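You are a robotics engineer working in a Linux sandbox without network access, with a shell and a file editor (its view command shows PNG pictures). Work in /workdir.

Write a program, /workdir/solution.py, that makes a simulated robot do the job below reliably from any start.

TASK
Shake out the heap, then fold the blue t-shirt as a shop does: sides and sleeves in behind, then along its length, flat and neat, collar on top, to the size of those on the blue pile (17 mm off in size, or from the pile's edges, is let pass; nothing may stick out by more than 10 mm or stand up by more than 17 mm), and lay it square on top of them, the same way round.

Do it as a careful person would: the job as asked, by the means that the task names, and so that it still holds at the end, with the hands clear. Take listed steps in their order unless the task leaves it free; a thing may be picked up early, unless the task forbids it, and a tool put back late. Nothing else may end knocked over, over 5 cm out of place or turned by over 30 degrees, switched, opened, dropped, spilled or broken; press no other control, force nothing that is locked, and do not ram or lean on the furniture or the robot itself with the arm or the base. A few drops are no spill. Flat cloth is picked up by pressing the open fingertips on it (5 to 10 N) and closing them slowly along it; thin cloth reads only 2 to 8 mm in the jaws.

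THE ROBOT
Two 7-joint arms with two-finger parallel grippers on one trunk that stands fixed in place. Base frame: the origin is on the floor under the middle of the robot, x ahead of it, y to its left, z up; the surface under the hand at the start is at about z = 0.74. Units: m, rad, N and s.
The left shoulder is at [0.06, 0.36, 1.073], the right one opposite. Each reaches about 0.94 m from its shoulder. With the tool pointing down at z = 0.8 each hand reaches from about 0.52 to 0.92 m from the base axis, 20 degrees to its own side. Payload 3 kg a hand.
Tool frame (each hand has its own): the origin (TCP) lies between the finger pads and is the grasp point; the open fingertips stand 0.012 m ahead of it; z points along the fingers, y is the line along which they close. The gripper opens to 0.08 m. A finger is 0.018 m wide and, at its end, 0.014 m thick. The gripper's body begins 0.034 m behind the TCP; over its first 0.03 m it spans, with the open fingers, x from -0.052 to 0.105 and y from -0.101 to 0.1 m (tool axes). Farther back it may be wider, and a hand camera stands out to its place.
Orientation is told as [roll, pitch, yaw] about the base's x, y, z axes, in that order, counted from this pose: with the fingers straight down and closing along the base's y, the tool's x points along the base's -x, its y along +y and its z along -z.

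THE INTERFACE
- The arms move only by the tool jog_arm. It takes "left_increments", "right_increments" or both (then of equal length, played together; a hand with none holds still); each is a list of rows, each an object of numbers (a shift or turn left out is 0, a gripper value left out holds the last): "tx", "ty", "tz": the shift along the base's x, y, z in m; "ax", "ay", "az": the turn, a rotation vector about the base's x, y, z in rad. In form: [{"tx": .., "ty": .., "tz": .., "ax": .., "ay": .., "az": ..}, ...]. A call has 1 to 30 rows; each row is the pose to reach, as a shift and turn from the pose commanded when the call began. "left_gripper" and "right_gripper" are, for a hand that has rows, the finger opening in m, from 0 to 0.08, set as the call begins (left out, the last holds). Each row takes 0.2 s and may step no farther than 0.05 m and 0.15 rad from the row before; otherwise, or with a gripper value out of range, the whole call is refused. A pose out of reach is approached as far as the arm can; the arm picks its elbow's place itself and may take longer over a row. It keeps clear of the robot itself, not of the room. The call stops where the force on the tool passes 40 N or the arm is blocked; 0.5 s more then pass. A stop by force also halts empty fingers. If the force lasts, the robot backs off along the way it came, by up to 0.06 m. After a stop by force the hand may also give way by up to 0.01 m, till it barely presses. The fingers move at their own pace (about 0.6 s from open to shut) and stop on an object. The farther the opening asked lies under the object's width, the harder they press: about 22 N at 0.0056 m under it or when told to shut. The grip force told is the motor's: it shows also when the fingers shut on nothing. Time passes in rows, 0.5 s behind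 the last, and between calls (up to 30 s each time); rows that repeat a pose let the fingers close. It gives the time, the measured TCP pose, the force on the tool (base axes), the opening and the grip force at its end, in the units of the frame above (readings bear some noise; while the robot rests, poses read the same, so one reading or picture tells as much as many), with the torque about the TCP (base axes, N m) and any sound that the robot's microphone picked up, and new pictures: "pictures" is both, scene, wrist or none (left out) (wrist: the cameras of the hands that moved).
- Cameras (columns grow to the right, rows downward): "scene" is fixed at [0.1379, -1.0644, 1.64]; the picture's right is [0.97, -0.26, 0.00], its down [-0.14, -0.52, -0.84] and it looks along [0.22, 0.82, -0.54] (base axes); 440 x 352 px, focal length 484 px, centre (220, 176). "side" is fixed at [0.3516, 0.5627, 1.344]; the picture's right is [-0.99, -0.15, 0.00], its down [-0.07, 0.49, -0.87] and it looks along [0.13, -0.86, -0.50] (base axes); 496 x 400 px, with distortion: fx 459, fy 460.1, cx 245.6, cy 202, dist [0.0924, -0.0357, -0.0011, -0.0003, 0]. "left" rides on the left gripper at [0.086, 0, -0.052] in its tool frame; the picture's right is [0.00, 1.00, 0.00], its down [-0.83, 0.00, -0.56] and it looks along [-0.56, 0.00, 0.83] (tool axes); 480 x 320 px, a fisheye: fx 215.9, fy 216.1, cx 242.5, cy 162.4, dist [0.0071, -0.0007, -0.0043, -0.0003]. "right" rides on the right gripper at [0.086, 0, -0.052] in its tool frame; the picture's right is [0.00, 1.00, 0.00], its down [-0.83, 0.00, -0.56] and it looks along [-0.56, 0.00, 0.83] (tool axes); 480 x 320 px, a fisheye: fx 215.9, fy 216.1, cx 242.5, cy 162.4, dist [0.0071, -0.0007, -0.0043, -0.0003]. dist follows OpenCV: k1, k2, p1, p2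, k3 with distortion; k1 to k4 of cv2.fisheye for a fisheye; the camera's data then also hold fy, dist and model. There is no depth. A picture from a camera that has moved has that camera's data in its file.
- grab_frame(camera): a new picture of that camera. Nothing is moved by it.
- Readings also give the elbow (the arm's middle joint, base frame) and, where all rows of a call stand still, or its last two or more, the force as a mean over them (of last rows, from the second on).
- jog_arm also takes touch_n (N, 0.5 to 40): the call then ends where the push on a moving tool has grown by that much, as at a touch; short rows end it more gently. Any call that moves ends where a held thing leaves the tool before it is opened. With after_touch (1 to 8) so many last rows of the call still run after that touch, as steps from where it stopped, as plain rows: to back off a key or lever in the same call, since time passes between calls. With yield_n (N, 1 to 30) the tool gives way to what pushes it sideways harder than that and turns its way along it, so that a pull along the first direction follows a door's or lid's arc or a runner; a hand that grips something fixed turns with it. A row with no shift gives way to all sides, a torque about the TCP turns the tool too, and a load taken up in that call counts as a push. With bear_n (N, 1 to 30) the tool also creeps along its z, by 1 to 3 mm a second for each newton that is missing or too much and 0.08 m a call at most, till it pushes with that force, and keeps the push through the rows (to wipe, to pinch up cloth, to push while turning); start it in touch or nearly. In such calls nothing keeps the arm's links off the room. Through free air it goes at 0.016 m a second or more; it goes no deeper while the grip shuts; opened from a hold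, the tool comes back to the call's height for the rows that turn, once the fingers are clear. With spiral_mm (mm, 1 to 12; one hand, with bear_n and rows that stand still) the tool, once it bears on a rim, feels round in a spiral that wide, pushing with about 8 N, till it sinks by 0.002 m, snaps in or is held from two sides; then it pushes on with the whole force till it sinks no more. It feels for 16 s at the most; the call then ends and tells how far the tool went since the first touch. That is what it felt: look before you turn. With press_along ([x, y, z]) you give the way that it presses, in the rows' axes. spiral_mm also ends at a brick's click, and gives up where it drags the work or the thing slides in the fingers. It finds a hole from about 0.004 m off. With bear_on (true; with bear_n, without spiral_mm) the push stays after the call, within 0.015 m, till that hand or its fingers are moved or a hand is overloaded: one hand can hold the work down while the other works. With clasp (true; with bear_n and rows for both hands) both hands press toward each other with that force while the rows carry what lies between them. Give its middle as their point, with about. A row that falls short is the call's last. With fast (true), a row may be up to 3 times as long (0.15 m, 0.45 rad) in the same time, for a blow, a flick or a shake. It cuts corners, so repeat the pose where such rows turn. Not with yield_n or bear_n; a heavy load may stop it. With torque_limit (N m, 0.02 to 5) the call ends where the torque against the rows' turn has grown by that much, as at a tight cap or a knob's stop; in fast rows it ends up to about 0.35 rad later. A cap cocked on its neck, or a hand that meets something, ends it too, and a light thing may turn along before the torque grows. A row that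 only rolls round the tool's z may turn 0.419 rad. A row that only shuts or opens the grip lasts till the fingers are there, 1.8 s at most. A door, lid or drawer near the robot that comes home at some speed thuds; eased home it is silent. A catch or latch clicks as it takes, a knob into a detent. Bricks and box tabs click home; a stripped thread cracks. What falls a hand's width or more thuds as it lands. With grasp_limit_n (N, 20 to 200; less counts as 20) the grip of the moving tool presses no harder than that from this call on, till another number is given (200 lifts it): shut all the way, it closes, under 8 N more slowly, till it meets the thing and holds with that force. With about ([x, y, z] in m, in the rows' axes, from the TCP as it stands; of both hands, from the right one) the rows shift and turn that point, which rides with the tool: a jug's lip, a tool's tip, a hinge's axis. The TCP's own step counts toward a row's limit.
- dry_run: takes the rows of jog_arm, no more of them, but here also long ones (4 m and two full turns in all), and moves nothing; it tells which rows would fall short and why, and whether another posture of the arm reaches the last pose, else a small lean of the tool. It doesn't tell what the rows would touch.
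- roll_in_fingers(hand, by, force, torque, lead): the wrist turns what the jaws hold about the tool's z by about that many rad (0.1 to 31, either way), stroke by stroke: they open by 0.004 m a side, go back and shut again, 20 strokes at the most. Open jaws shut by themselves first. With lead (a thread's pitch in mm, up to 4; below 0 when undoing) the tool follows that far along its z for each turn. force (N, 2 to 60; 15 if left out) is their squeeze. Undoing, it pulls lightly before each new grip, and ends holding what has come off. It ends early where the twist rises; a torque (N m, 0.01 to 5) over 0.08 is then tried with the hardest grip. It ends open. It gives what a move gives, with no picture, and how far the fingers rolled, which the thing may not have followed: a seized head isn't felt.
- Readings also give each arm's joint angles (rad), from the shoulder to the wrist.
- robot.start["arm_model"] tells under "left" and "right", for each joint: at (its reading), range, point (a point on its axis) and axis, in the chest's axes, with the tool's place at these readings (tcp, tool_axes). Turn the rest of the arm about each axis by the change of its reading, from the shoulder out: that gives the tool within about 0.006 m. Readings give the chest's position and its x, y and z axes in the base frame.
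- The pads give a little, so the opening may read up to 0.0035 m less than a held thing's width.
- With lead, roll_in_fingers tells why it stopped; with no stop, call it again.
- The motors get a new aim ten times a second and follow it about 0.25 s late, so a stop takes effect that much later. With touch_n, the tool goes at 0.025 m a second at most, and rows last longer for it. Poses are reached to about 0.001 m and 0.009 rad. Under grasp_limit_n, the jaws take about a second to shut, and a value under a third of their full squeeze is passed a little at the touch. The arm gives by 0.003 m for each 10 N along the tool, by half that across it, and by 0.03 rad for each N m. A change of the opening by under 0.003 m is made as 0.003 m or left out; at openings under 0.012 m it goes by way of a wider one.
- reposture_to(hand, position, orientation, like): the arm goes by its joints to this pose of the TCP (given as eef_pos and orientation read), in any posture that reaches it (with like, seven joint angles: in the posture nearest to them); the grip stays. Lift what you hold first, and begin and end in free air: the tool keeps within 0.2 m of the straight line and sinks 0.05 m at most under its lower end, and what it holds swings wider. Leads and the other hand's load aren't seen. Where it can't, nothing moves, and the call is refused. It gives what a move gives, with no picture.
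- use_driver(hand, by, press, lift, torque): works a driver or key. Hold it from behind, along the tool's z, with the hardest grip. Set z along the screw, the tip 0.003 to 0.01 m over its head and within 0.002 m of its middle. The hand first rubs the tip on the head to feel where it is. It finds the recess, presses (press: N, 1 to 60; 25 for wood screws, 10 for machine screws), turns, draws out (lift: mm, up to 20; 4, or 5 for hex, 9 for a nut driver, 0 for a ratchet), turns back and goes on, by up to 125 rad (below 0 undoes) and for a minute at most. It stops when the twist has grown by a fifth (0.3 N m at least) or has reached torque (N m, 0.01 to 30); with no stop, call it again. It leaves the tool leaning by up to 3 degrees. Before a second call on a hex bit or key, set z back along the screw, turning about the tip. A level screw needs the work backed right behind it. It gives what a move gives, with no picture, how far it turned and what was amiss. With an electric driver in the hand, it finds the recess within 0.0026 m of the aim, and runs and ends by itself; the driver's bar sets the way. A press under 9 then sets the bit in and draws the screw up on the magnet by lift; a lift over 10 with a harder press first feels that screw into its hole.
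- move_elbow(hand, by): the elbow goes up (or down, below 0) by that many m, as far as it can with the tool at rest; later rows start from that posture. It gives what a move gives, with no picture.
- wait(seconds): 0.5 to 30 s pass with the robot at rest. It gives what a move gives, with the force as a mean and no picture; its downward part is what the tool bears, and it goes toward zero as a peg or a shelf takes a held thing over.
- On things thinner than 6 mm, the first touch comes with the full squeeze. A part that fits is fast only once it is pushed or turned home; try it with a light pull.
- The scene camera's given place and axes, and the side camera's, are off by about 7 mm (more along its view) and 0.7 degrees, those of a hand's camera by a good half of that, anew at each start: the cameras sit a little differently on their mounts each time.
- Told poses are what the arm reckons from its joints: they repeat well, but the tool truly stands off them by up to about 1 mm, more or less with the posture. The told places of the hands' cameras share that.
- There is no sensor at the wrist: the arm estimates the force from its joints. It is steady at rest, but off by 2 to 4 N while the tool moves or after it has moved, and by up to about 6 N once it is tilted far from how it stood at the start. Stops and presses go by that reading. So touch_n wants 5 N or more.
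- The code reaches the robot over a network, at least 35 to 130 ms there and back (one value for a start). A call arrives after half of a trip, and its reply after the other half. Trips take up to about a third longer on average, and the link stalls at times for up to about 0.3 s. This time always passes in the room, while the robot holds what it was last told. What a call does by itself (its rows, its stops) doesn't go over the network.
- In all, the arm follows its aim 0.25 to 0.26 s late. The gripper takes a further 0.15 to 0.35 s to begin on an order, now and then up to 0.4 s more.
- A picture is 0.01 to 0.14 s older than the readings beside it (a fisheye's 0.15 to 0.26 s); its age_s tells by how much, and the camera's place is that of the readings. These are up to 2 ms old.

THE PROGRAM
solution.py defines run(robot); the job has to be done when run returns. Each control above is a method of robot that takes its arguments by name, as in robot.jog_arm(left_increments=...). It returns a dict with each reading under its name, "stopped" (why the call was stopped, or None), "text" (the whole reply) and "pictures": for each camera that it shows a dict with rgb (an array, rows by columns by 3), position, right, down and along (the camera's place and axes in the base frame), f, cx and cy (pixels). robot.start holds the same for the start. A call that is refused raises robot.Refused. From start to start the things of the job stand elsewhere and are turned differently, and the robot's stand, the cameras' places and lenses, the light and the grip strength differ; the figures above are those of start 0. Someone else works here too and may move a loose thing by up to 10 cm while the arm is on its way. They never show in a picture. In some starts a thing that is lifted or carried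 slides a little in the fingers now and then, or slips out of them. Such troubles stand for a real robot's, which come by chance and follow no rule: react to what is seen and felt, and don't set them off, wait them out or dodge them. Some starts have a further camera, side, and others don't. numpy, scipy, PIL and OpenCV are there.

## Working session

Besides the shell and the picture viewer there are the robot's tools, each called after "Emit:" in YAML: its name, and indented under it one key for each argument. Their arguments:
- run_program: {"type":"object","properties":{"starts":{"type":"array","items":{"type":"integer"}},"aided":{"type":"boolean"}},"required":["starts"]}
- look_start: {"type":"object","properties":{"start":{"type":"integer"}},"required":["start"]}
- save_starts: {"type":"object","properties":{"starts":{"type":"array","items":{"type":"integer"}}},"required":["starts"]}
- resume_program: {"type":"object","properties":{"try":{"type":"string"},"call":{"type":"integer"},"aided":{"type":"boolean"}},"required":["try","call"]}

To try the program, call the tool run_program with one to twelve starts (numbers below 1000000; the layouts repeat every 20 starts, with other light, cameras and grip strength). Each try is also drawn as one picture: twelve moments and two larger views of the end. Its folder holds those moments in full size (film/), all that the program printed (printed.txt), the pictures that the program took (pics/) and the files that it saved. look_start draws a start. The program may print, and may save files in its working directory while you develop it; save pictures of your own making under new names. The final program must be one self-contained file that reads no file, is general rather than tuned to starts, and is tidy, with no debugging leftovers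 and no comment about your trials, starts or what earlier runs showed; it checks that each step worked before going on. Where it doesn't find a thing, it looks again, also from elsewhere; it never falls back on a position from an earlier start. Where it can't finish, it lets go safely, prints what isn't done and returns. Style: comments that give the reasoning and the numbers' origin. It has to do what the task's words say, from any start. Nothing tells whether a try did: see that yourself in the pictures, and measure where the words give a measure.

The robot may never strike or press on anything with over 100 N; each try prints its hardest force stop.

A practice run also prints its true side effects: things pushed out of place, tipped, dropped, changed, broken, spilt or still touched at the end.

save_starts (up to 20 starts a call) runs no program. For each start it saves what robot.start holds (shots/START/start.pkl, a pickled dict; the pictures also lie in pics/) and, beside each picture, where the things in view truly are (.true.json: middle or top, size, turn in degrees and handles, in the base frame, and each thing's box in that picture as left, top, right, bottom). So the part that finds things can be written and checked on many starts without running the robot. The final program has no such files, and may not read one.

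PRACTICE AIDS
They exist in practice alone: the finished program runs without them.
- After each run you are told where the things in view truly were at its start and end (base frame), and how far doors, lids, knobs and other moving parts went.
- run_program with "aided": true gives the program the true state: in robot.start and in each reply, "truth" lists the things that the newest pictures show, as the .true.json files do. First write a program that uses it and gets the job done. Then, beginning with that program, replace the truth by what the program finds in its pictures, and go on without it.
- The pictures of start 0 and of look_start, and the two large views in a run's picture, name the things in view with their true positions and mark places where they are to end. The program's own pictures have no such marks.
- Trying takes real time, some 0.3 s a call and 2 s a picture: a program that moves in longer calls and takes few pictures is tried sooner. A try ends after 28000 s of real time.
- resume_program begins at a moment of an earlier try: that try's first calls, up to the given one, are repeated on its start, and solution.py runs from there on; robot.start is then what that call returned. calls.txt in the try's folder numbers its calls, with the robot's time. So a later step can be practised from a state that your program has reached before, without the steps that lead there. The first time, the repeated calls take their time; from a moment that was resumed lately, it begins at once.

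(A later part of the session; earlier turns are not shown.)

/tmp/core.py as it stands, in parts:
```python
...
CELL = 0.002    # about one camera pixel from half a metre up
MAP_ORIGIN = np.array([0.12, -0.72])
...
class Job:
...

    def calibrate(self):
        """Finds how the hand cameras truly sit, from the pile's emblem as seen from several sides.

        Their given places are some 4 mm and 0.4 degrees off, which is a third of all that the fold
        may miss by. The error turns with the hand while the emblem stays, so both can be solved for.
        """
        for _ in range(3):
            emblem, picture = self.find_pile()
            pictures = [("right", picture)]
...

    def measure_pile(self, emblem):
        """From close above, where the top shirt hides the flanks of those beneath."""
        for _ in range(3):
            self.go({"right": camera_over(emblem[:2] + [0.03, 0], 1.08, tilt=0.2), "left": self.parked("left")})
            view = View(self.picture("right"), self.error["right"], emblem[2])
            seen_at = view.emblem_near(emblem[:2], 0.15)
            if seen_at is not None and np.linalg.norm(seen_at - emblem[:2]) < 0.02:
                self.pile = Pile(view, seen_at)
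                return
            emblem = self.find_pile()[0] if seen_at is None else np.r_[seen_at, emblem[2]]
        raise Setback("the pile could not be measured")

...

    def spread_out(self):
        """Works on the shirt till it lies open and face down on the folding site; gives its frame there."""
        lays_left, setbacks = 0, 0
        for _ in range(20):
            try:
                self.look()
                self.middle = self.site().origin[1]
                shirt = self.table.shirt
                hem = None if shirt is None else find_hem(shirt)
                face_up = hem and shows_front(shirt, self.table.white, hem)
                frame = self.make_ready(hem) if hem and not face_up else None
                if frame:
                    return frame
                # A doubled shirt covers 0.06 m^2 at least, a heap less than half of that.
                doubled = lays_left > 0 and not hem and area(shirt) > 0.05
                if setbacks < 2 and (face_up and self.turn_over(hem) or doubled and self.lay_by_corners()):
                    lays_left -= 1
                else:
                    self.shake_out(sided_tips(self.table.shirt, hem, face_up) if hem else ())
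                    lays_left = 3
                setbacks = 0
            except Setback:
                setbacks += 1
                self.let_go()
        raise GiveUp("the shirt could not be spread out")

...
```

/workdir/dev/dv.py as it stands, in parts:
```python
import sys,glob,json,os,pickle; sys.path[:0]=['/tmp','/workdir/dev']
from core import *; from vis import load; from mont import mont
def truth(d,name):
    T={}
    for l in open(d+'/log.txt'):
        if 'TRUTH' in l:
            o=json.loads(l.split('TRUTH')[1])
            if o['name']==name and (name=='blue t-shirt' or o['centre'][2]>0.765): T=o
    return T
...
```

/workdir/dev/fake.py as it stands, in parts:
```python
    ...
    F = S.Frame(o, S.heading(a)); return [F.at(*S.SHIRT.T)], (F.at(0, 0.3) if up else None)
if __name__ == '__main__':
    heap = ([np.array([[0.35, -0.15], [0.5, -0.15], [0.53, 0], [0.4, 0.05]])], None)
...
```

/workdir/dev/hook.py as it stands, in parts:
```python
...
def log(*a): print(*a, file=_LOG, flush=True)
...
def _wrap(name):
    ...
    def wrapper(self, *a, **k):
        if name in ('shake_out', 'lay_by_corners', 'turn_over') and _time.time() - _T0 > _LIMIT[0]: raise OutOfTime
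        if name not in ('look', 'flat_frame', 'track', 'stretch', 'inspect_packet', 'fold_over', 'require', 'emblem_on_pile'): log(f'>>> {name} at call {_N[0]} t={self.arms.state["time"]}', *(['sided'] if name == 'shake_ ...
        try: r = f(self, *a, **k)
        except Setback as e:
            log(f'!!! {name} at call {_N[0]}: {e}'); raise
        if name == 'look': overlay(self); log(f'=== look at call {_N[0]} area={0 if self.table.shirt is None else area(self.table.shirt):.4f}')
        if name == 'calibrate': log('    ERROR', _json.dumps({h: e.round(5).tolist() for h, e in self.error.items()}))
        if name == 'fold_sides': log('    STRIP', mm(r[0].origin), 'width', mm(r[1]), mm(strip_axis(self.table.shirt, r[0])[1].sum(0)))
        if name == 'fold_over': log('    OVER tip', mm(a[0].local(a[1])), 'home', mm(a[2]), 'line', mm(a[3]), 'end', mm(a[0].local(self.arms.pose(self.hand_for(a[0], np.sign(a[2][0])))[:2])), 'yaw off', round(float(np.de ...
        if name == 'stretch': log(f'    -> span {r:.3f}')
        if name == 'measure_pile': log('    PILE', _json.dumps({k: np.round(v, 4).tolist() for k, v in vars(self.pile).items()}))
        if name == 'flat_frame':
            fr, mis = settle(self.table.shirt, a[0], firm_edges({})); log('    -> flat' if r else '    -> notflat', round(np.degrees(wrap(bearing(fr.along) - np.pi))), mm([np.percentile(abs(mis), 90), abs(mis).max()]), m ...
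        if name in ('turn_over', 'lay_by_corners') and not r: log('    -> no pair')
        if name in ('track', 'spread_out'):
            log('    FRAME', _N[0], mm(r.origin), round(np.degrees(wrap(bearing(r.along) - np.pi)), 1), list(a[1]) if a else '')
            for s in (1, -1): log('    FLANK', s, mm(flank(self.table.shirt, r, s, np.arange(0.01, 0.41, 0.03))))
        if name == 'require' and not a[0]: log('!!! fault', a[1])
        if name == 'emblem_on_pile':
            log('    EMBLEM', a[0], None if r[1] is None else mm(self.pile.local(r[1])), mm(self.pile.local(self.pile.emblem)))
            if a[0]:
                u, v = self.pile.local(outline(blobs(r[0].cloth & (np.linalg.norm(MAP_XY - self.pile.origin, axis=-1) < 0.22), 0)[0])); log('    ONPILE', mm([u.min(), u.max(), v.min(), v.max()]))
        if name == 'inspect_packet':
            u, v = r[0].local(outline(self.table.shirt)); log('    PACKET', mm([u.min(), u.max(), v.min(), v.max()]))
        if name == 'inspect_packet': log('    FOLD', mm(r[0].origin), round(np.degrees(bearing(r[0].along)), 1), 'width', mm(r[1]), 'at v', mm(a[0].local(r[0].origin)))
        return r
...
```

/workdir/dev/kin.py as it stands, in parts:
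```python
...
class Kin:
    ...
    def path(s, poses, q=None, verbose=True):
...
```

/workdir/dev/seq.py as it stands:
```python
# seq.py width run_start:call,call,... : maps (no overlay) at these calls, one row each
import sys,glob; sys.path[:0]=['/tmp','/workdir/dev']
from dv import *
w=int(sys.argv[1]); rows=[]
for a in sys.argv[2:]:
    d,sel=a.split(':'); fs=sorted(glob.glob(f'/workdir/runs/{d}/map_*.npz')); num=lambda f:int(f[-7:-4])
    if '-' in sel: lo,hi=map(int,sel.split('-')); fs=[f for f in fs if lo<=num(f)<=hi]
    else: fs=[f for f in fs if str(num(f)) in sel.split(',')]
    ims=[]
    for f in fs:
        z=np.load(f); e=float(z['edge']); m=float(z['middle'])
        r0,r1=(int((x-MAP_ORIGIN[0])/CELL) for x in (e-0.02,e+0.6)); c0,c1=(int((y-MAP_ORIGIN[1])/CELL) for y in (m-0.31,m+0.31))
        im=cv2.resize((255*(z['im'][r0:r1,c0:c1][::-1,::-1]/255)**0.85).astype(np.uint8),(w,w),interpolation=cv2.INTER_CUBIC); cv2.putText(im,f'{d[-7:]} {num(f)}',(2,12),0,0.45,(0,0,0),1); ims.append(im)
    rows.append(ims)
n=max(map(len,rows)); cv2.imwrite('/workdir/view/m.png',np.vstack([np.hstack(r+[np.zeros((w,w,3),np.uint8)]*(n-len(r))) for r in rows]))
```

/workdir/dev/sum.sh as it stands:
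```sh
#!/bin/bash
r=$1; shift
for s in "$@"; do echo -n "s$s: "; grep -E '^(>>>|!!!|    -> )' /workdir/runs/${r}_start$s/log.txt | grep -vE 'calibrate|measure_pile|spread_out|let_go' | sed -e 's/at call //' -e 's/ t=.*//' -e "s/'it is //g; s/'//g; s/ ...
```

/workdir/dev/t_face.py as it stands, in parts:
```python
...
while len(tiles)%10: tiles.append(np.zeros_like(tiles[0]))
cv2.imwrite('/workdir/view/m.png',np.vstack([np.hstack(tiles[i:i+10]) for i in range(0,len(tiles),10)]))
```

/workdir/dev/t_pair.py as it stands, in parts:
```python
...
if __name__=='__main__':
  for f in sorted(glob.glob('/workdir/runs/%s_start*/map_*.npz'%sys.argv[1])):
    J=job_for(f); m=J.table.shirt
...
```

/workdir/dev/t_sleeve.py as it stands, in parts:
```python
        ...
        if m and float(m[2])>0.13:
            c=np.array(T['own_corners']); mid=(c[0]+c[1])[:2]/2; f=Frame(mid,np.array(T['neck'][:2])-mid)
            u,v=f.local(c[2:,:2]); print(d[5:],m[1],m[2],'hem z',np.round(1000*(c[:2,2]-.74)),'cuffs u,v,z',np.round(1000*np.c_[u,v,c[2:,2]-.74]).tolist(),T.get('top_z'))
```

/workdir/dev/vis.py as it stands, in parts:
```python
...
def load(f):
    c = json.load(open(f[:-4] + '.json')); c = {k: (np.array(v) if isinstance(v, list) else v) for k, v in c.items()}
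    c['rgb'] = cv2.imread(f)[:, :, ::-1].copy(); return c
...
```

```bash
cd /workdir; cat > dev/data.py <<'E'
import sys,glob,re,json; sys.path[:0]=['/tmp','/workdir/dev']
from dv import *
def states(pats):
    """(name, map, truth, step before, step after) for every look"""
    for pat in pats:
        for d in sorted(glob.glob('/workdir/runs/%s_start*'%pat)):
            T=None; prev=''; out=[]
            for l in open(d+'/log.txt'):
                if 'TRUTH' in l:
                    o=json.loads(l.split('TRUTH')[1])
                    if o['name']=='blue t-shirt': T=o
                elif l.startswith('>>> '):
                    n=l.split()[1]
                    if n not in ('spread_out','measure_pile','calibrate'):
                        if out and not out[-1][4]: out[-1][4]=n
                        prev=n+(' sided' if 'sided' in l else '')
                elif l.startswith('=== look'):
                    c=int(l.split()[4]); f=d+'/map_%03d.npz'%c
                    if os.path.exists(f): out.append([d[-11:].replace('_start',' s').strip('/')+' %d'%c,f,T,prev,''])
            yield from out
def tile(f,txt,dots=(),w=245,polys=()):
    z=np.load(f); e=float(z['edge']); m=float(z['middle'])
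    im=(255*(z['im']/255)**0.85).astype(np.uint8).copy()
    for P,c in polys: cv2.polylines(im,[np.round((np.array(P)-MAP_ORIGIN)/CELL)[:,::-1].astype(np.int32)],True,c,1)
    for p,c in dots:
        r,cc=np.round((np.array(p[:2])-MAP_ORIGIN)/CELL).astype(int); cv2.circle(im,(int(cc),int(r)),3,c,-1)
    r0,r1=(int((x-MAP_ORIGIN[0])/CELL) for x in (e-0.02,e+0.6)); c0,c1=(int((y-MAP_ORIGIN[1])/CELL) for y in (m-0.31,m+0.31))
    im=cv2.resize(im[r0:r1,c0:c1][::-1,::-1],(w,w),interpolation=cv2.INTER_AREA); cv2.putText(im,txt,(2,12),0,0.42,(0,0,0),1); return im
def sheet(tiles,n=8):
    while len(tiles)%n: tiles.append(np.zeros_like(tiles[0]))
    cv2.imwrite('/workdir/view/m.png',np.vstack([np.hstack(tiles[i:i+n]) for i in range(0,len(tiles),n)]))
def tdots(T): return [] if not T else list(zip(T['own_corners'],[(0,0,255)]*2+[(0,255,0)]*2))+[(T['neck'],(0,255,255))]
if __name__=='__main__':
    sheet([tile(f,n+(' S' if 'sided' in p else ''),tdots(T)) for n,f,T,p,a in states(sys.argv[2:]) if p.startswith(sys.argv[1])])
E
python3 dev/data.py shake_out 021 028 030; python3 -c "
from PIL import Image; print(Image.open('/workdir/view/m.png').size)"
```

```text
(1960, 1715)
```

View /workdir/view/m.png

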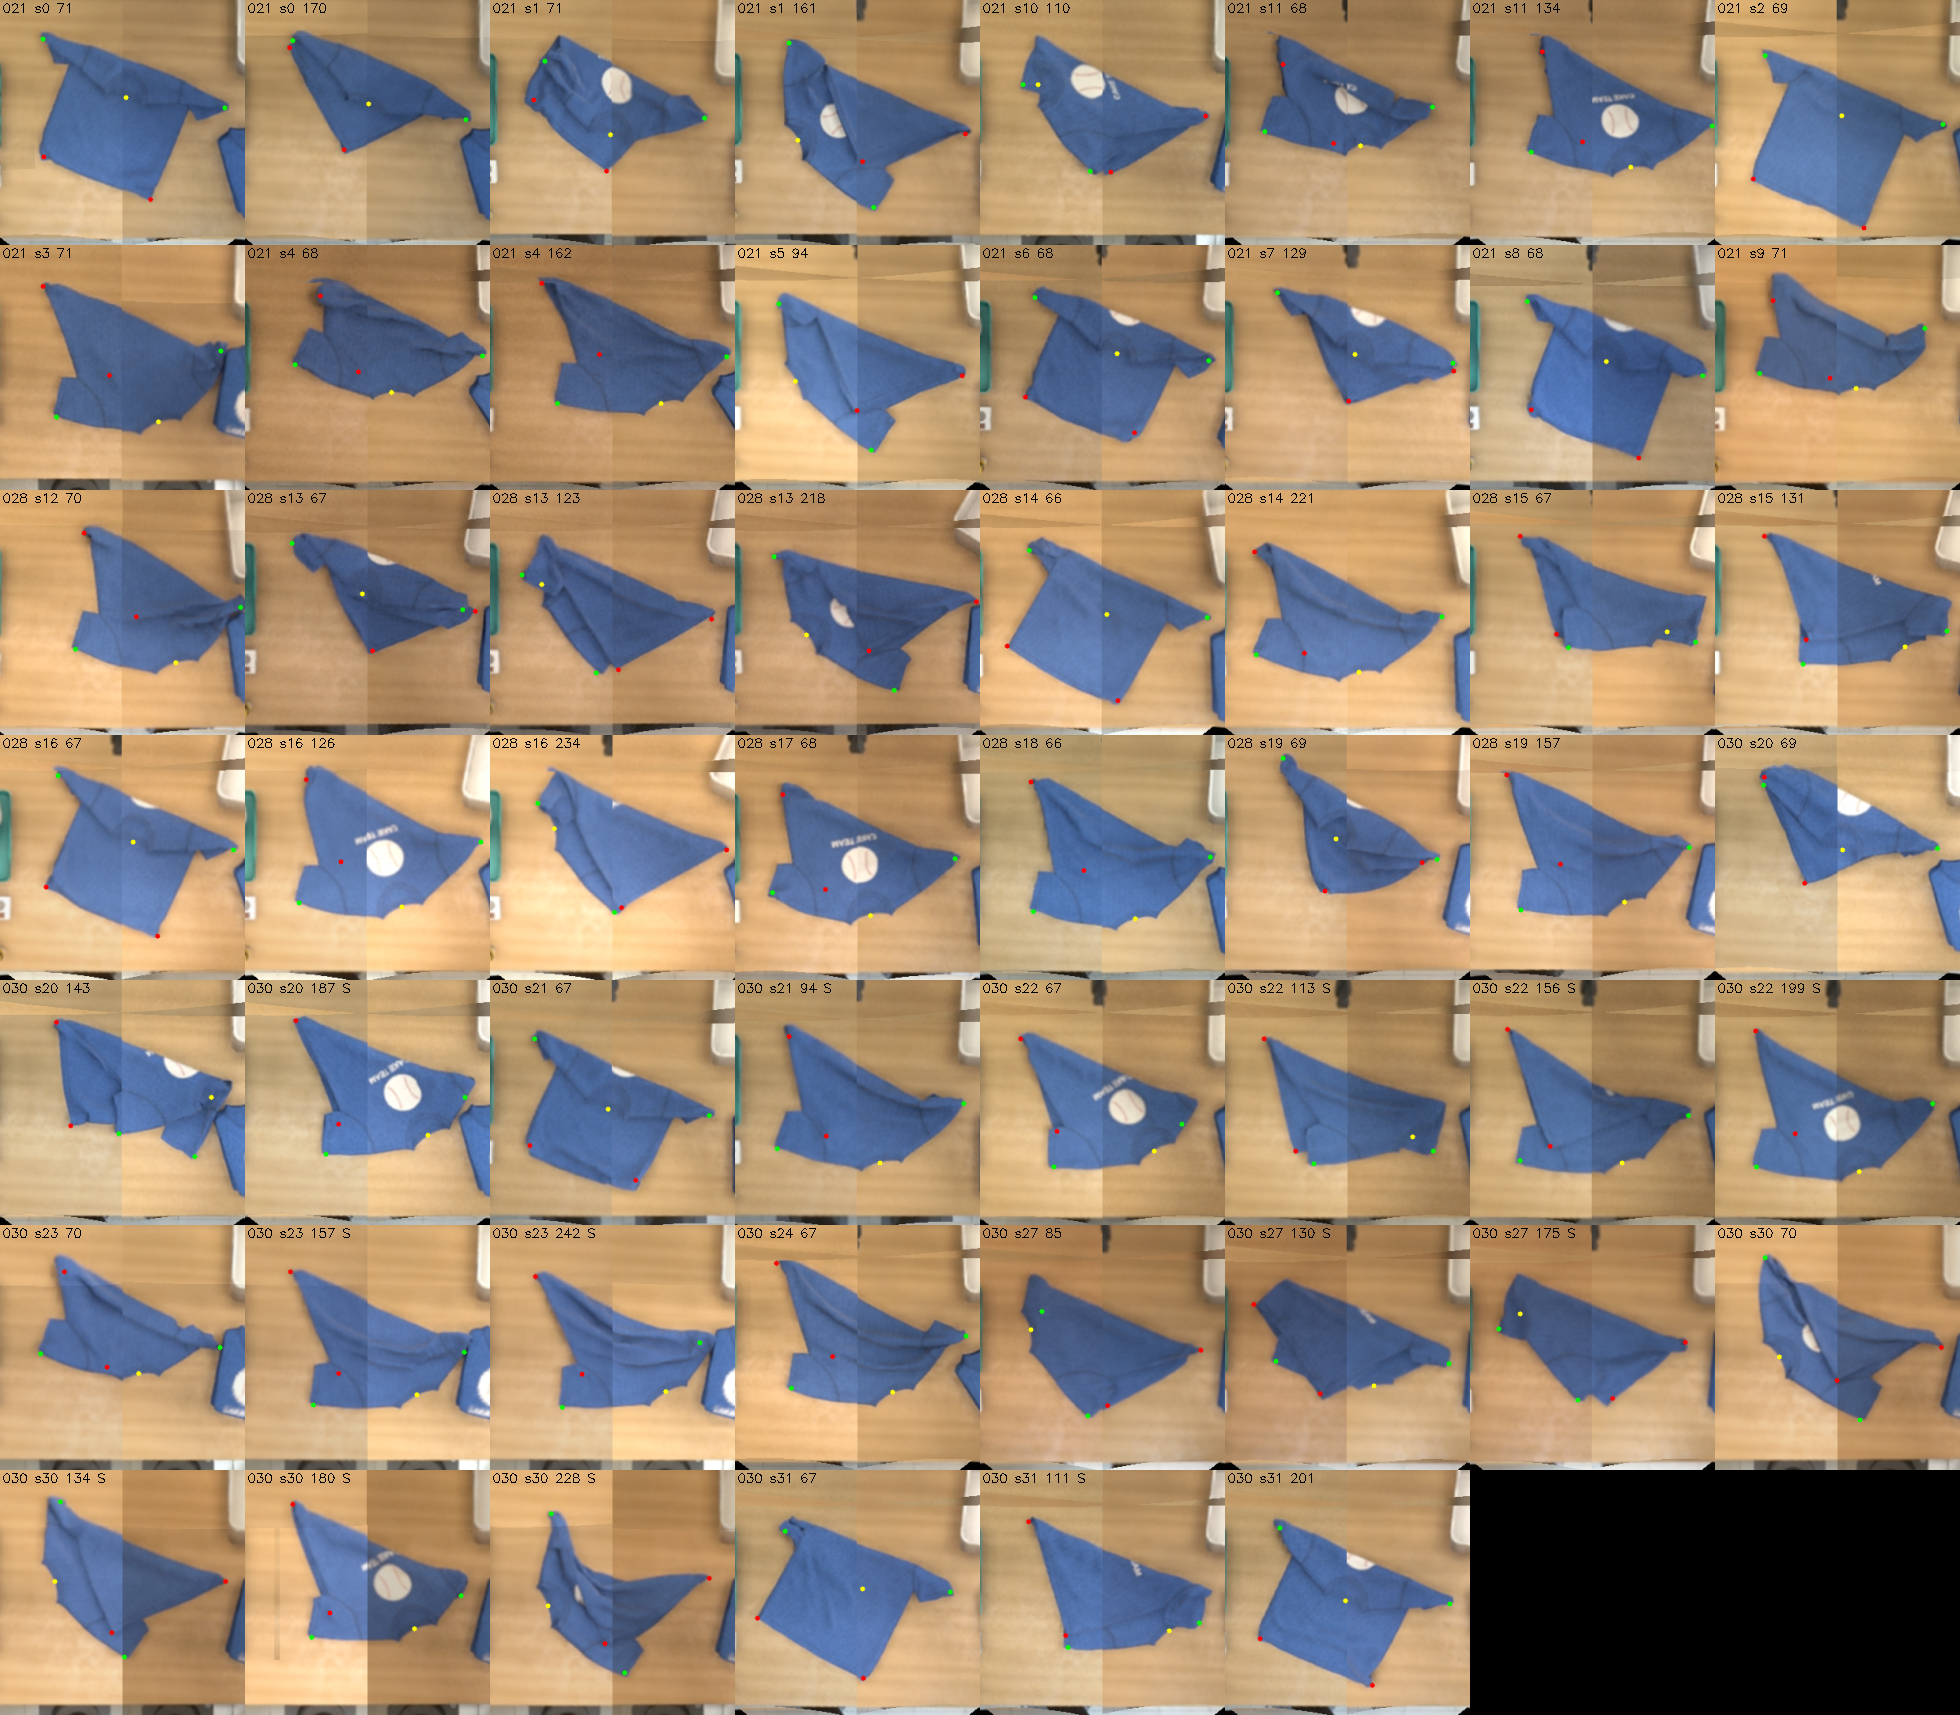

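```bash
cd /workdir; dev/sum.sh 028 12 13 14 15 16 17 18 19; grep -n "def lay_by_hem" -A48 /tmp/src_028/d_job.py; python3 dev/data.py lay_by_hem 021 028
```

```text
s12: shake_out 29|span 0.453|corners 70|span 0.349|flaws [off, not flat] [29, 43] [234, 208]|hem 88|span 0.299|flaws [not flat] [10, 17] [185, 183]|hem 105|span 0.301|flaws [] [8, 16] [189, 179]|fold_sides 122|open_sleeve 122|fold_side 129|draw_in 151|draw_in 160|draw_in 169|fold_side 178|draw_in 200|draw_in 209|fold_length 218|stack 229|inspect_stack 241|!!! fault the shirt does not lie on the pile with its front in place|!!! fault the shirt stands out over the piles edge|t=428.4 real=2617
s13: shake_out 28|span 0.454|flaws [face up, off, not flat, sleeve] [76, 104] [75, 54]|hem 67|span 0.301|!!! hem 76: the left arm fell short|shake_out 84|span 0.456|flaws [off, not flat, sleeve] [74, 122] [43, 112]|hem 123|span 0.301|!!! hem 132: the left arm fell short|corners 139|span 0.455|corners 155|span 0.453|flaws [face up, off, not flat, sleeve] [52, 88] [135, 80]|hem 171|!!! hem 171: the hands cannot get at two corners of the shirt|flaws [face up, off, not flat, sleeve] [52, 89] [132, 81]|hem 175|!!! hem 175: the hands cannot get at two corners of the shirt|flaws [face up, off, not flat, sleeve] [52, 89] [137, 78]|shake_out 179|span 0.456|!!! out of time|t=445.2 real=3110
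s14: shake_out 28|span 0.455|flaws [off, not flat] [90, 106] [240, 242]|hem 66|span 0.302|!!! hem 75: the left arm fell short|flaws [face up, off, not flat, sleeve] [59, 75] [117, 109]|hem 83|span 0.301|flaws [not flat] [13, 19] [238, 198]|hem 100|span 0.301|flaws [not flat] [10, 17] [205, 195]|hem 116|span 0.302|flaws [not flat] [11, 17] [202, 201]|hem 132|span 0.301|flaws [not flat] [13, 16] [205, 204]|hem 149|span 0.302|flaws [not flat] [15, 19] [205, 206]|hem 165|span 0.301|flaws [not flat] [15, 20] [206, 209]|shake_out 182|span 0.455|corners 221|span 0.454|flaws [off, not flat] [73, 83] [253, 240]|!!! out of time|t=458.6 real=3160
s15: shake_out 29|span 0.455|corners 67|span 0.334|flaws [face up, off, not flat] [25, 31] [237, 230]|hem 85|!!! hem 85: the hands cannot get at two corners of the shirt|flaws [face up, off, not flat] [25, 31] [236, 231]|hem 89|!!! hem 89: the hands cannot get at two corners of the shirt|flaws [face up, off, not flat] [24, 33] [233, 229]|shake_out 93|span 0.455|corners 131|span 0.353|flaws [face up, not flat, sleeve] [65, 79] [158, 260]|hem 150|span 0.302|flaws [face up, off, not flat, sleeve] [40, 64] [203, 150]|hem 167|span 0.301|flaws [face up, off, not flat] [37, 61] [204, 203]|hem 185|span 0.300|flaws [face up, off, not flat, sleeve] [32, 55] [212, 172]|hem 202|!!! hem 208: the left arm fell short|flaws [face up, off, not flat, sleeve] [32, 54] [210, 170]|hem 214|span 0.303|flaws [] [6, 11] [251, 238]|fold_sides 238|fold_side 238|fold_side 260|draw_in 282|draw_in 291|draw_in 300|fold_length 309|!!! fault the shirt is not folded to the piles length|stack 320|inspect_stack 332|t=626.5 real=3772
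s16: shake_out 29|span 0.455|flaws [off, not flat] [94, 100] [247, 253]|hem 67|span 0.302|!!! hem 75: the left arm fell short|shake_out 83|span 0.455|corners 126|span 0.454|flaws [face up, off, not flat] [93, 102] [244, 250]|hem 141|span 0.300|flaws [face up] [4, 12] [213, 248]|hem 158|span 0.302|!!! hem 167: the left arm fell short|flaws [face up, off, not flat, sleeve] [30, 48] [158, 192]|hem 176|span 0.270|!!! hem 187: the left arm fell short|flaws [face up, off, not flat, sleeve] [39, 44] [154, 122]|shake_out 194|span 0.454|!!! out of time|t=460.0 real=3107
s17: shake_out 29|span 0.455|corners 68|span 0.455|flaws [face up, off, not flat] [86, 96] [243, 249]|hem 84|span 0.301|flaws [face up] [3, 6] [206, 236]|hem 99|span 0.301|flaws [face up, off, not flat, sleeve] [27, 55] [166, 187]|hem 116|span 0.302|flaws [not flat] [11, 14] [197, 188]|hem 132|span 0.301|flaws [] [6, 12] [178, 196]|fold_sides 147|open_sleeve 147|open_sleeve 155|fold_side 162|draw_in 184|draw_in 193|draw_in 202|fold_side 211|fold_length 233|stack 247|inspect_stack 259|t=475.2 real=2985
s18: shake_out 28|span 0.454|corners 66|span 0.454|flaws [off, not flat] [89, 98] [248, 240]|hem 82|span 0.301|flaws [off, not flat, sleeve] [54, 62] [147, 123]|hem 98|span 0.301|flaws [not flat] [21, 26] [237, 202]|hem 114|span 0.301|flaws [not flat] [16, 17] [193, 202]|hem 130|span 0.301|flaws [not flat] [13, 15] [198, 200]|hem 146|span 0.301|flaws [not flat] [13, 18] [192, 206]|hem 162|span 0.301|flaws [] [6, 15] [193, 206]|fold_sides 178|open_sleeve 178|open_sleeve 186|fold_side 193|draw_in 215|draw_in 224|draw_in 233|fold_side 242|!!! fault the shirt is not folded to the piles width|fold_length 264|!!! fault the shirt is not folded to the piles length|!!! fault something sticks out of the folded shirt|stack 275|inspect_stack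 287|!!! fault the shirt does not lie on the pile with its front in place|!!! fault the shirt stands out over the piles edge|t=537.9 real=3347
s19: shake_out 28|span 0.455|corners 69|span 0.455|corners 85|span 0.455|flaws [off, not flat] [73, 87] [229, 251]|hem 100|span 0.301|shake_out 118|span 0.456|corners 157|span 0.455|flaws [off, not flat] [67, 74] [250, 234]|hem 173|span 0.302|flaws [off, not flat] [23, 39] [197, 213]|hem 190|span 0.302|flaws [] [5, 8] [200, 194]|fold_sides 206|open_sleeve 206|open_sleeve 213|fold_side 220|fold_side 242|draw_in 264|draw_in 273|draw_in 282|fold_length 291|!!! fault the shirt is not folded to the piles length|!!! fault something sticks out of the folded shirt|stack 302|inspect_stack 314|!!! fault the shirt stands out over the piles edge|t=616.8 real=3943
421:    def lay_by_hem(self, left, right):
422-        """Hangs the shirt by its hem corners and lays it on the folding site, if it can face down.
423-
424-        The corner in the left hand decides which face ends on top. Where the arms would have to
425-        cross for that, the hem is first laid pointing away from the robot, midway between the arms,
426-        so that either hand can take either corner.
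427-        """
428-        pair = [just_inside(self.table.shirt, corner) for corner in ((left, right) if self.face_up() else (right, left))]
429-        faces_down = self.pinch_pair([pair, pair[::-1]]) == 0
430-        self.hang(0.29)
431-        span = self.stretch(0.302)      # the hem's width, less what lies beyond the fingers
432-        if faces_down:
433-            self.lay(Frame(self.site().origin - [0.015, 0], (1, 0)), span, 0.41)
434-        else:
435-            side = 1 if self.middle > 0 else -1
436-            end = Frame((min(self.table.edge + 0.27, 0.57), self.middle - 0.14 * side), heading(-1.7 * side))
437-            self.lay(end, span, 0.38, swerve=1.1 * side)
438-
439-    def flaws(self, frame, misfit):
440-        """What keeps the open shirt from being folded where and as it lies."""
441-        shirt, site = self.table.shirt, self.site()
442-        checks = {
443-            "it is face up": self.face_up(),
444-            "it is off the site": np.linalg.norm(frame.at(0, 0.2) - site.at(0, 0.2)) > 0.05 or frame.along @ site.along < 0.98,
445-            "it is not flat": np.percentile(np.abs(misfit), 90) > 0.008 or np.abs(misfit).max() > 0.02,
446-            # A sleeve that is turned under so far that it no longer shows would reach past the fold line.
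447-            "a sleeve is turned in": min(sleeve_reach(shirt, frame, side) for side in (1, -1)) < 0.172}
448-        return [flaw for flaw, present in checks.items() if present]
449-
450-    def spread_out(self):
451-        """Works on the shirt till it lies open and face down on the folding site; gives its frame there."""
452-        hangs, setbacks = 0, 0
453-        for step in range(16):
454-            try:
455-                self.look()
456-                self.middle = self.site().origin[1]
457-                shaken = self.laid is not None
458-                hem = find_hem(self.table.shirt) if shaken else None
459-                if hem:
460-                    frame, misfit = settle(self.table.shirt, hem[0], firm_edges({}))
461-                    if not self.flaws(frame, misfit):
462-                        return frame
463-                hangs += 1
464-                # A doubled shirt covers 0.06 m^2 at least, a heap less than half of that.
465-                tangled = not shaken or area(self.table.shirt) < 0.05 or (step == 0 and not hem)
466-                if tangled or setbacks > 1 or hangs > (7 if hem else 3):
467-                    self.shake_out()
468-                    hangs = 0
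469-                elif hem:
```

```bash
cd /workdir; python3 dev/seq.py 395 030_start23:86,104,117,127 030_start23:174,192,202,212 030_start24:82,97,109,120; grep -E 'open_sleeve' runs/030_start23/log.txt | cut -c1-200
```

```text
>>> open_sleeve at call 104 t=189.7 1
[105] go<approach<open_sleeve  t=192.6 real=1651 L[0.451, 0.42, 1.079, -0.002, 0.002, 0.001] w=0.0245 F=[-0.8, 0.2, -0.4] R[0.504, -0.097, 0.93, 1.763, 0.001, 0.005] w=0.0245 F=[-1.1, 0.9, 1.6] 
[106] open_sleeve<make_ready<spread_out  t=194.3 real=1654 R[0.504, -0.097, 0.759, 1.765, 0.001, 0.005] w=0.0245 F=[0.9, 1.1, 0.4] 
[107] open_sleeve<make_ready<spread_out  t=196.6 real=1666 R[0.534, -0.16, 0.801, 1.758, 0.003, -0.004] w=0.0245 F=[-0.3, -0.4, -0.8] 
>>> open_sleeve at call 107 t=196.6 -1
[108] go<approach<open_sleeve  t=199.7 real=1668 L[0.496, 0.144, 0.931, -1.964, 0.182, 0.444] w=0.0245 F=[-0.4, -1.7, -1.5] 
[109] open_sleeve<make_ready<spread_out  t=201.5 real=1673 L[0.496, 0.143, 0.76, -1.964, 0.182, 0.444] w=0.0245 F=[0.5, -1.4, -0.5] 
[110] open_sleeve<make_ready<spread_out  t=205.1 real=1686 L[0.539, 0.244, 0.8, -1.963, 0.185, 0.441] w=0.0245 F=[-0.8, -0.3, -2.2] 
>>> open_sleeve at call 117 t=211.8 1
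[118] go<approach<open_sleeve  t=214.6 real=1702 L[0.45, 0.42, 1.08, 0.002, -0.0, 0.002] w=0.0245 F=[0.0, -0.3, -0.1] R[0.505, -0.095, 0.929, 1.752, -0.007, 0.001] w=0.0245 F=[0.2, -0.9, 0.2] 
[119] open_sleeve<make_ready<spread_out  t=216.5 real=1706 R[0.505, -0.096, 0.76, 1.754, 0.002, 0.001] w=0.0245 F=[-0.4, 0.6, 0.4] 
[120] open_sleeve<make_ready<spread_out  t=218.8 real=1720 R[0.535, -0.159, 0.8, 1.752, 0.004, 0.002] w=0.0245 F=[-0.6, -0.2, -0.2] 
>>> open_sleeve at call 192 t=352.7 1
[193] go<approach<open_sleeve  t=355.9 real=2637 L[0.449, 0.42, 1.08, -0.0, 0.0, 0.003] w=0.0251 F=[-1.4, 0.5, -0.8] R[0.502, -0.09, 0.929, 1.977, 0.001, -0.004] w=0.0247 F=[0.0, 1.1, 1.0] 
[194] open_sleeve<make_ready<spread_out  t=357.5 real=2641 R[0.502, -0.09, 0.76, 1.979, -0.001, -0.005] w=0.0247 F=[-0.8, 0.6, 0.6] 
[195] open_sleeve<make_ready<spread_out  t=359.8 real=2652 R[0.53, -0.155, 0.8, 1.972, -0.001, 0.003] w=0.0247 F=[-0.4, 0.3, -0.1] 
>>> open_sleeve at call 202 t=365.3 1
[203] go<approach<open_sleeve  t=368.2 real=2664 L[0.45, 0.42, 1.08, 0.001, 0.004, 0.004] w=0.0251 F=[-2.0, -1.1, -0.3] R[0.511, -0.102, 0.93, 1.756, 0.002, -0.002] w=0.0245 F=[0.1, 0.6, 0.6] 
[204] open_sleeve<make_ready<spread_out  t=369.9 real=2667 R[0.51, -0.1, 0.76, 1.754, 0.0, 0.0] w=0.0245 F=[-0.8, 1.3, 1.7] 
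[205] open_sleeve<make_ready<spread_out  t=372.2 real=2680 R[0.541, -0.165, 0.8, 1.763, 0.002, 0.0] w=0.0245 F=[0.0, -0.2, 0.9] 
```

View /workdir/view/m.png

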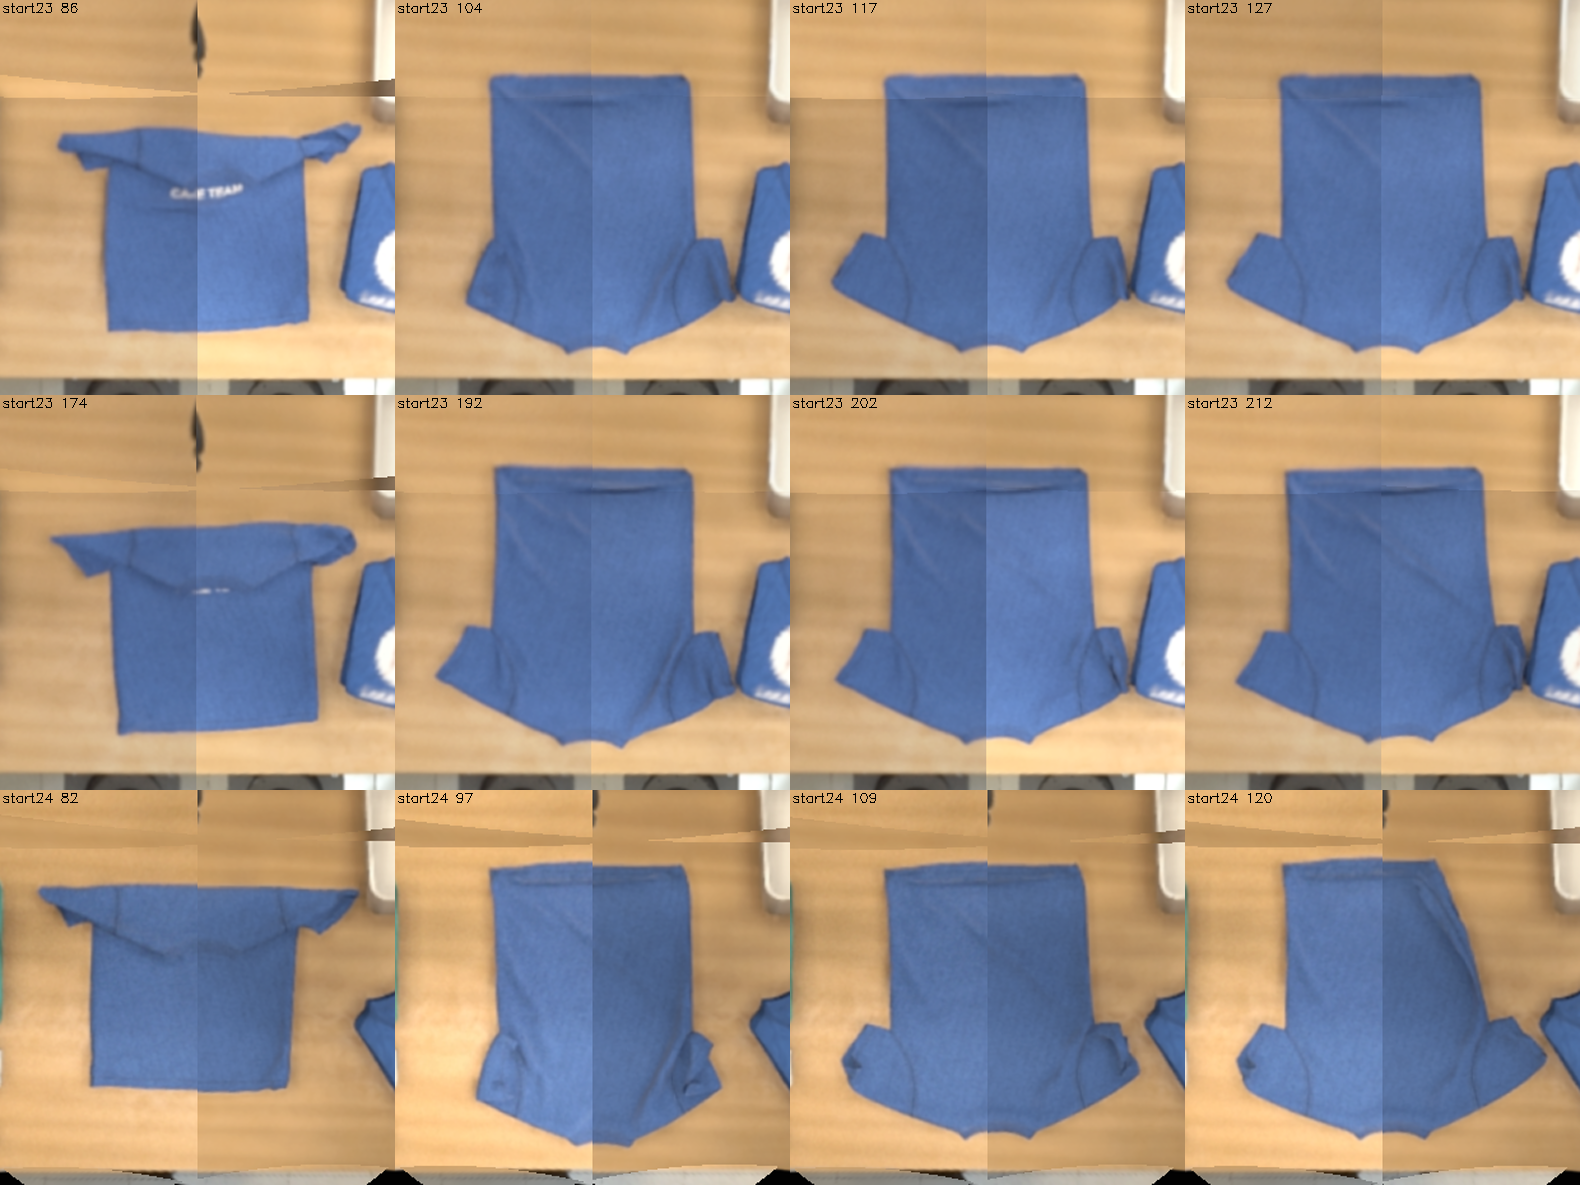

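```bash
cd /workdir; grep -B6 -A4 'STOP' runs/030_start20/log.txt runs/030_start30/log.txt | grep -v ' Q \|TRUTH' | grep -v 'touch\|stretch' | cut -c1-260 | head -60; grep -B12 -A3 'no room' runs/030_start27/log.txt | grep -v ' Q ' | cut -c1-300; cat dev/t_pair.py | head -30; ls shots/0 shots/0/pics
```

```text
runs/030_start20/log.txt-[74] pinch<pinch_pair<lay_by_corners  t=126.5 real=1053 L[0.757, 0.204, 0.757, -2.773, 0.006, -0.002] w=0.0068 F=[0.3, 2.0, 6.8] R[0.496, 0.103, 0.754, 0.375, 0.006, -0.003] w=0.0031 F=[-0.8, -1.5, 7.1] 
runs/030_start20/log.txt-[75] carry<hang<lay_by_corners  t=131.1 real=1169 L[0.373, 0.171, 1.335, -1.575, -0.005, -0.004] w=0.0065 F=[-0.8, -0.4, -2.0] R[0.373, -0.111, 1.336, 1.578, -0.003, -0.002] w=0.0031 F=[0.8, 1.6, -0.8] 
runs/030_start20/log.txt-[76] shake<hang<lay_by_corners  t=133.1 real=1208 L[0.372, 0.171, 1.336, -1.574, -0.006, -0.007] w=0.0065 F=[-1.4, -0.5, -0.3] R[0.372, -0.111, 1.336, 1.576, 0.0, 0.0] w=0.0031 F=[-0.4, 0.1, -0.2] 
runs/030_start20/log.txt-      TEXT ["stopped in row 3 (left hand): the force on the tool changed by as much as was asked; the commanded pose now lies on the row's line, as far along as the tool got"]
--
runs/030_start20/log.txt-[103] go<approach<press  t=185.0 real=1695 L[0.449, 0.42, 1.08, 0.002, -0.002, -0.005] w=0.0449 F=[0.1, -0.1, 0.0] R[0.675, -0.19, 0.93, -1.424, 0.031, -0.237] w=0.0449 F=[0.5, 0.2, -0.6] 
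runs/030_start20/log.txt-[104] press<pinch<pinch_tip  t=186.5 real=1697 R[0.676, -0.191, 0.76, -1.43, 0.038, -0.236] w=0.0449 F=[0.2, -1.1, -0.1] 
runs/030_start20/log.txt-[105] press<pinch<pinch_tip  t=187.8 real=1698 R[0.677, -0.193, 0.754, -1.427, 0.036, -0.234] w=0.0452 F=[-0.6, 0.3, 8.0] 
runs/030_start20/log.txt:[106] pinch<pinch_tip<shake_out  t=188.8 real=1701 R[0.676, -0.193, 0.754, -1.426, 0.034, -0.236] w=0.0275 F=[0.0, -0.9, 0.0] STOP stopped in row 1 (right hand): the force on the tool passed its limit at 40 N (the readings are from aft
runs/030_start20/log.txt-      TEXT ['stopped in row 1 (right hand): the force on the tool passed its limit at 40 N (the readings are from after the stop); the commanded pose is now the measured one']
runs/030_start20/log.txt-[107] pinch<pinch_tip<shake_out  t=190.0 real=1707 R[0.677, -0.192, 0.754, -1.426, 0.034, -0.236] w=0.0034 F=[-0.6, -0.7, -0.4] 
--
runs/030_start20/log.txt-[147] pinch<pinch_pair<lay_by_corners  t=268.7 real=2297 L[0.5, 0.15, 0.755, -1.337, 0.008, -0.005] w=0.0041 F=[0.7, -0.6, 6.6] R[0.588, -0.234, 0.756, -0.564, 0.01, 0.002] w=0.0027 F=[1.0, 1.0, 6.3] 
runs/030_start20/log.txt-[148] carry<hang<lay_by_corners  t=272.2 real=2355 L[0.373, 0.227, 1.337, -1.562, -0.009, 0.004] w=0.0041 F=[-1.8, 0.0, -0.8] R[0.372, -0.167, 1.336, -0.782, -0.004, -0.008] w=0.0024 F=[0.6, -0.8, -0.8] 
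runs/030_start20/log.txt-[149] shake<hang<lay_by_corners  t=274.2 real=2384 L[0.373, 0.226, 1.338, -1.568, -0.004, -0.0] w=0.0041 F=[-0.7, 0.2, 0.4] R[0.372, -0.167, 1.337, -0.784, -0.004, -0.006] w=0.0024 F=[-1.1, 0.7, -0.8] 
runs/030_start20/log.txt-      TEXT ["stopped in row 4 (left hand): the force on the tool changed by as much as was asked; the commanded pose now lies on the row's line, as far along as the tool got"]
--
runs/030_start20/log.txt-[191] pinch<pinch_pair<lay_by_corners  t=356.4 real=2930 L[0.423, 0.13, 0.755, -1.127, 0.005, 0.0] w=0.0031 F=[0.3, 0.6, 6.4] R[0.594, -0.229, 0.757, -0.34, 0.003, 0.001] w=0.0034 F=[-1.7, -0.6, 7.3] 
runs/030_start20/log.txt-[192] carry<hang<lay_by_corners  t=360.3 real=2960 L[0.373, 0.23, 1.336, -1.571, -0.007, -0.002] w=0.0031 F=[-0.8, 0.5, -1.5] R[0.373, -0.169, 1.336, -0.784, -0.005, 0.002] w=0.0031 F=[-0.7, -0.1, -2.4] 
runs/030_start20/log.txt-[193] shake<hang<lay_by_corners  t=362.3 real=2974 L[0.373, 0.229, 1.337, -1.571, -0.005, -0.002] w=0.0031 F=[-1.1, -1.0, 0.1] R[0.373, -0.17, 1.336, -0.784, -0.003, 0.003] w=0.0031 F=[0.5, -0.7, 0.5] 
runs/030_start20/log.txt-      TEXT ["stopped in row 3 (right hand): the force on the tool changed by as much as was asked; the commanded pose now lies on the row's line, as far along as the tool got"]
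--
runs/030_start30/log.txt-[184] pinch<pinch_pair<lay_by_corners  t=336.9 real=2772 L[0.542, 0.162, 0.755, -1.223, 0.005, 0.002] w=0.0032 F=[1.6, -0.6, 5.0] R[0.674, -0.21, 0.757, 1.908, 0.107, -0.297] w=0.0046 F=[-2.1, 1.0, 7.2] 
runs/030_start30/log.txt-[185] carry<hang<lay_by_corners  t=340.7 real=2805 L[0.47, 0.227, 1.336, -1.568, -0.01, 0.001] w=0.003 F=[0.5, -1.3, 0.1] R[0.471, -0.169, 1.335, 1.571, 0.002, -0.004] w=0.0046 F=[-0.4, -0.6, 0.9] 
runs/030_start30/log.txt-[186] shake<hang<lay_by_corners  t=342.8 real=2820 L[0.471, 0.227, 1.337, -1.568, -0.008, 0.001] w=0.003 F=[-0.6, -0.8, 0.8] R[0.471, -0.169, 1.336, 1.571, 0.002, -0.004] w=0.0043 F=[-0.5, 1.3, 0.2] 
runs/030_start30/log.txt-      TEXT ["stopped in row 3 (right hand): the force on the tool changed by as much as was asked; the commanded pose now lies on the row's line, as far along as the tool got"]
--
runs/030_start30/log.txt-[208] go<approach<press  t=386.9 real=3059 L[0.559, 0.256, 0.93, -1.59, 0.007, 0.482] w=0.0446 F=[0.4, 0.7, 0.8] 
runs/030_start30/log.txt-[209] press<pinch<pinch_far_end  t=388.6 real=3078 L[0.56, 0.256, 0.759, -1.586, 0.005, 0.482] w=0.0446 F=[0.4, 1.0, -0.9] 
runs/030_start30/log.txt-[210] press<pinch<pinch_far_end  t=389.9 real=3090 L[0.561, 0.259, 0.755, -1.586, 0.007, 0.476] w=0.0446 F=[-0.6, -1.0, 8.9] 
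runs/030_start30/log.txt:[211] pinch<pinch_far_end<shake_out  t=391.4 real=3105 L[0.559, 0.259, 0.755, -1.588, 0.006, 0.476] w=0.0027 F=[-1.2, 0.2, 2.6] STOP stopped in row 1 (left hand): the force on the tool passed its limit at 40 N (the readings are from af
runs/030_start30/log.txt-      TEXT ['stopped in row 1 (left hand): the force on the tool passed its limit at 40 N (the readings are from after the stop); the commanded pose is now the measured one']
runs/030_start30/log.txt-[212] pinch<pinch_far_end<shake_out  t=392.2 real=3110 L[0.56, 0.259, 0.755, -1.588, 0.006, 0.478] w=0.0027 F=[-0.4, 0.4, 0.9] 
runs/030_start30/log.txt-[213] carry<hang<shake_out  t=396.0 real=3145 L[0.473, 0.195, 1.339, -1.574, 0.002, -0.0] w=0.0027 F=[-0.1, 0.1, -1.4] R[0.471, -0.135, 1.341, 1.581, 0.005, 0.0] w=0.003 F=[-0.4, -1.5, 0.2] 
runs/030_start30/log.txt-[214] shake<hang<shake_out  t=398.1 real=3159 L[0.473, 0.196, 1.341, -1.574, 0.004, -0.0] w=0.0027 F=[0.1, -0.5, -0.5] R[0.472, -0.135, 1.341, 1.585, 0.002, 0.003] w=0.003 F=[-0.3, -0.6, 0.9] 
runs/030_start30/log.txt-      TEXT ["stopped in row 7 (right hand): the force on the tool changed by as much as was asked; the commanded pose now lies on the row's line, as far along as the tool got"]
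[34] trail<shake_out<spread_out  t=46.7 real=183 L[0.458, -0.219, 1.286, -1.564, 0.149, -0.229] w=0.0063 F=[-1.0, 0.3, 0.2] 
[35] shake<trail<shake_out  t=49.0 real=206 L[0.458, -0.219, 1.287, -1.57, 0.156, -0.233] w=0.0063 F=[-1.2, -0.4, 0.5] 
[36] trail<shake_out<spread_out  t=52.2 real=242 L[0.46, 0.19, 0.869, -1.574, -0.005, -0.251] w=0.0063 F=[-0.1, -1.4, 1.0] 
[37] go<pinch_far_end<shake_out  t=53.8 real=260 R[0.564, -0.229, 1.071, -0.002, -0.348, 0.001] w=0.0799 F=[1.1, -1.2, 0.3] 
[38] snap right picture<pinch_far_end<shake_out
   TRUTH {"name": "blue t-shirt", "centre": [0.456, -0.002, 0.778], "corners": [[0.422, 0.177, 0.853], [0.398, -0.191, 0.774], [0.54, -0.117, 0.75], [0.459, 0.208, 0.863]], "top_z": 0.885, "own_corners": [[0.417, -0.16, 0.742], [0.435, 0.009, 0.741], [0.459, 0.195, 0.856], [0.508, -0.113, 0.741]], "
   TRUTH {"name": "folded blue t-shirt", "centre": [0.486, -0.447, 0.771], "size": [0.189, 0.229, 0.021], "yaw": -96.0, "tilt": 0, "foot_top_z": [0.761, 0.782]}
   TRUTH {"name": "folded blue t-shirt", "centre": [0.496, -0.45, 0.75], "size": [0.189, 0.229, 0.021], "yaw": -98.0, "tilt": 0, "foot_top_z": [0.738, 0.762]}
!!! shake_out at call 38: no room for the right hand at the cloth
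>>> let_go at call 38 t=53.8
[39] go<let_go<spread_out  t=55.4 real=287 R[0.449, -0.421, 1.081, 0.002, 0.002, 0.002] w=0.0799 F=[2.0, -1.6, 1.0] 
import sys,glob,re,time; sys.path[:0]=['/tmp','/workdir/dev']
from dv import *
from numpy import array
def job_for(f):
    d=np.load(f); run=os.path.dirname(f)
    P=None
    for l in open(run+'/log.txt'):
        if "-> {'origin'" in l and 'width' in l: P=eval(l.split('->')[1]); break
        if ' PILE' in l: P=json.loads(l.split('PILE')[1]); break
    pile=Pile.__new__(Pile); vars(pile).update({k:np.array(v) if isinstance(v,list) else v for k,v in P.items()})
    T=Table.__new__(Table); T.things=d['things']; T.edge=float(d['edge']); T.wall=T.edge+0.64; T.shirt=d['shirt']; T.white=d['white']
    on=polygon_mask(pile.corners(0.016)); beyond=(MAP_XY[...,0]<T.edge+0.01)|(MAP_XY[...,0]>T.wall-0.02)
    T.height=np.select([MAP_XY[...,0]>T.wall-0.015,grown(T.things,0.006),on],[1.0,T.THING,pile.top-TABLE+0.004],0.0)
    T.hand_room=clearance(T.height>=T.THING); T.cloth_room=clearance(T.things|beyond|on)
    J=Job.__new__(Job); J.table=T; J.pile=pile; J.middle=float(d['middle']); return J
if __name__=='__main__':
  for f in sorted(glob.glob('/workdir/runs/%s_start*/map_*.npz'%sys.argv[1])):
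    J=job_for(f); m=J.table.shirt
    if area(m)<0.05: continue
    hem=find_hem(m); t=time.time()
    if hem: pair=[just_inside(m,c) for c in hem[1:]]; pairs=[pair,pair[::-1]]
    else: pairs=[o for p in loose_corner_pairs(m) for o in (p,p[::-1])]
    out=[]
    for p in pairs:
        try: q=J.pair_poses(*p); c=bearing(p[0]-p[1])-QUARTER; out.append('ok'+str([(round(np.degrees(wrap(q[h][3]-c+SIDE[h]*QUARTER))),round(float(np.linalg.norm(q[h][4:])),2)) for h in HANDS]))
        except Setback as e: out.append(str(e)[:20])
    print(f.split('start')[1][:-4],'hem' if hem else 'tips',out,'%.1f'%(time.time()-t))
shots/0:
pics
start.pkl

shots/0/pics:
000_left.json
000_left.png
000_left.true.json
000_right.json
000_right.png
000_right.true.json
000_scene.json
000_scene.png
000_scene.true.json
000_side.json
000_side.png
000_side.true.json
```

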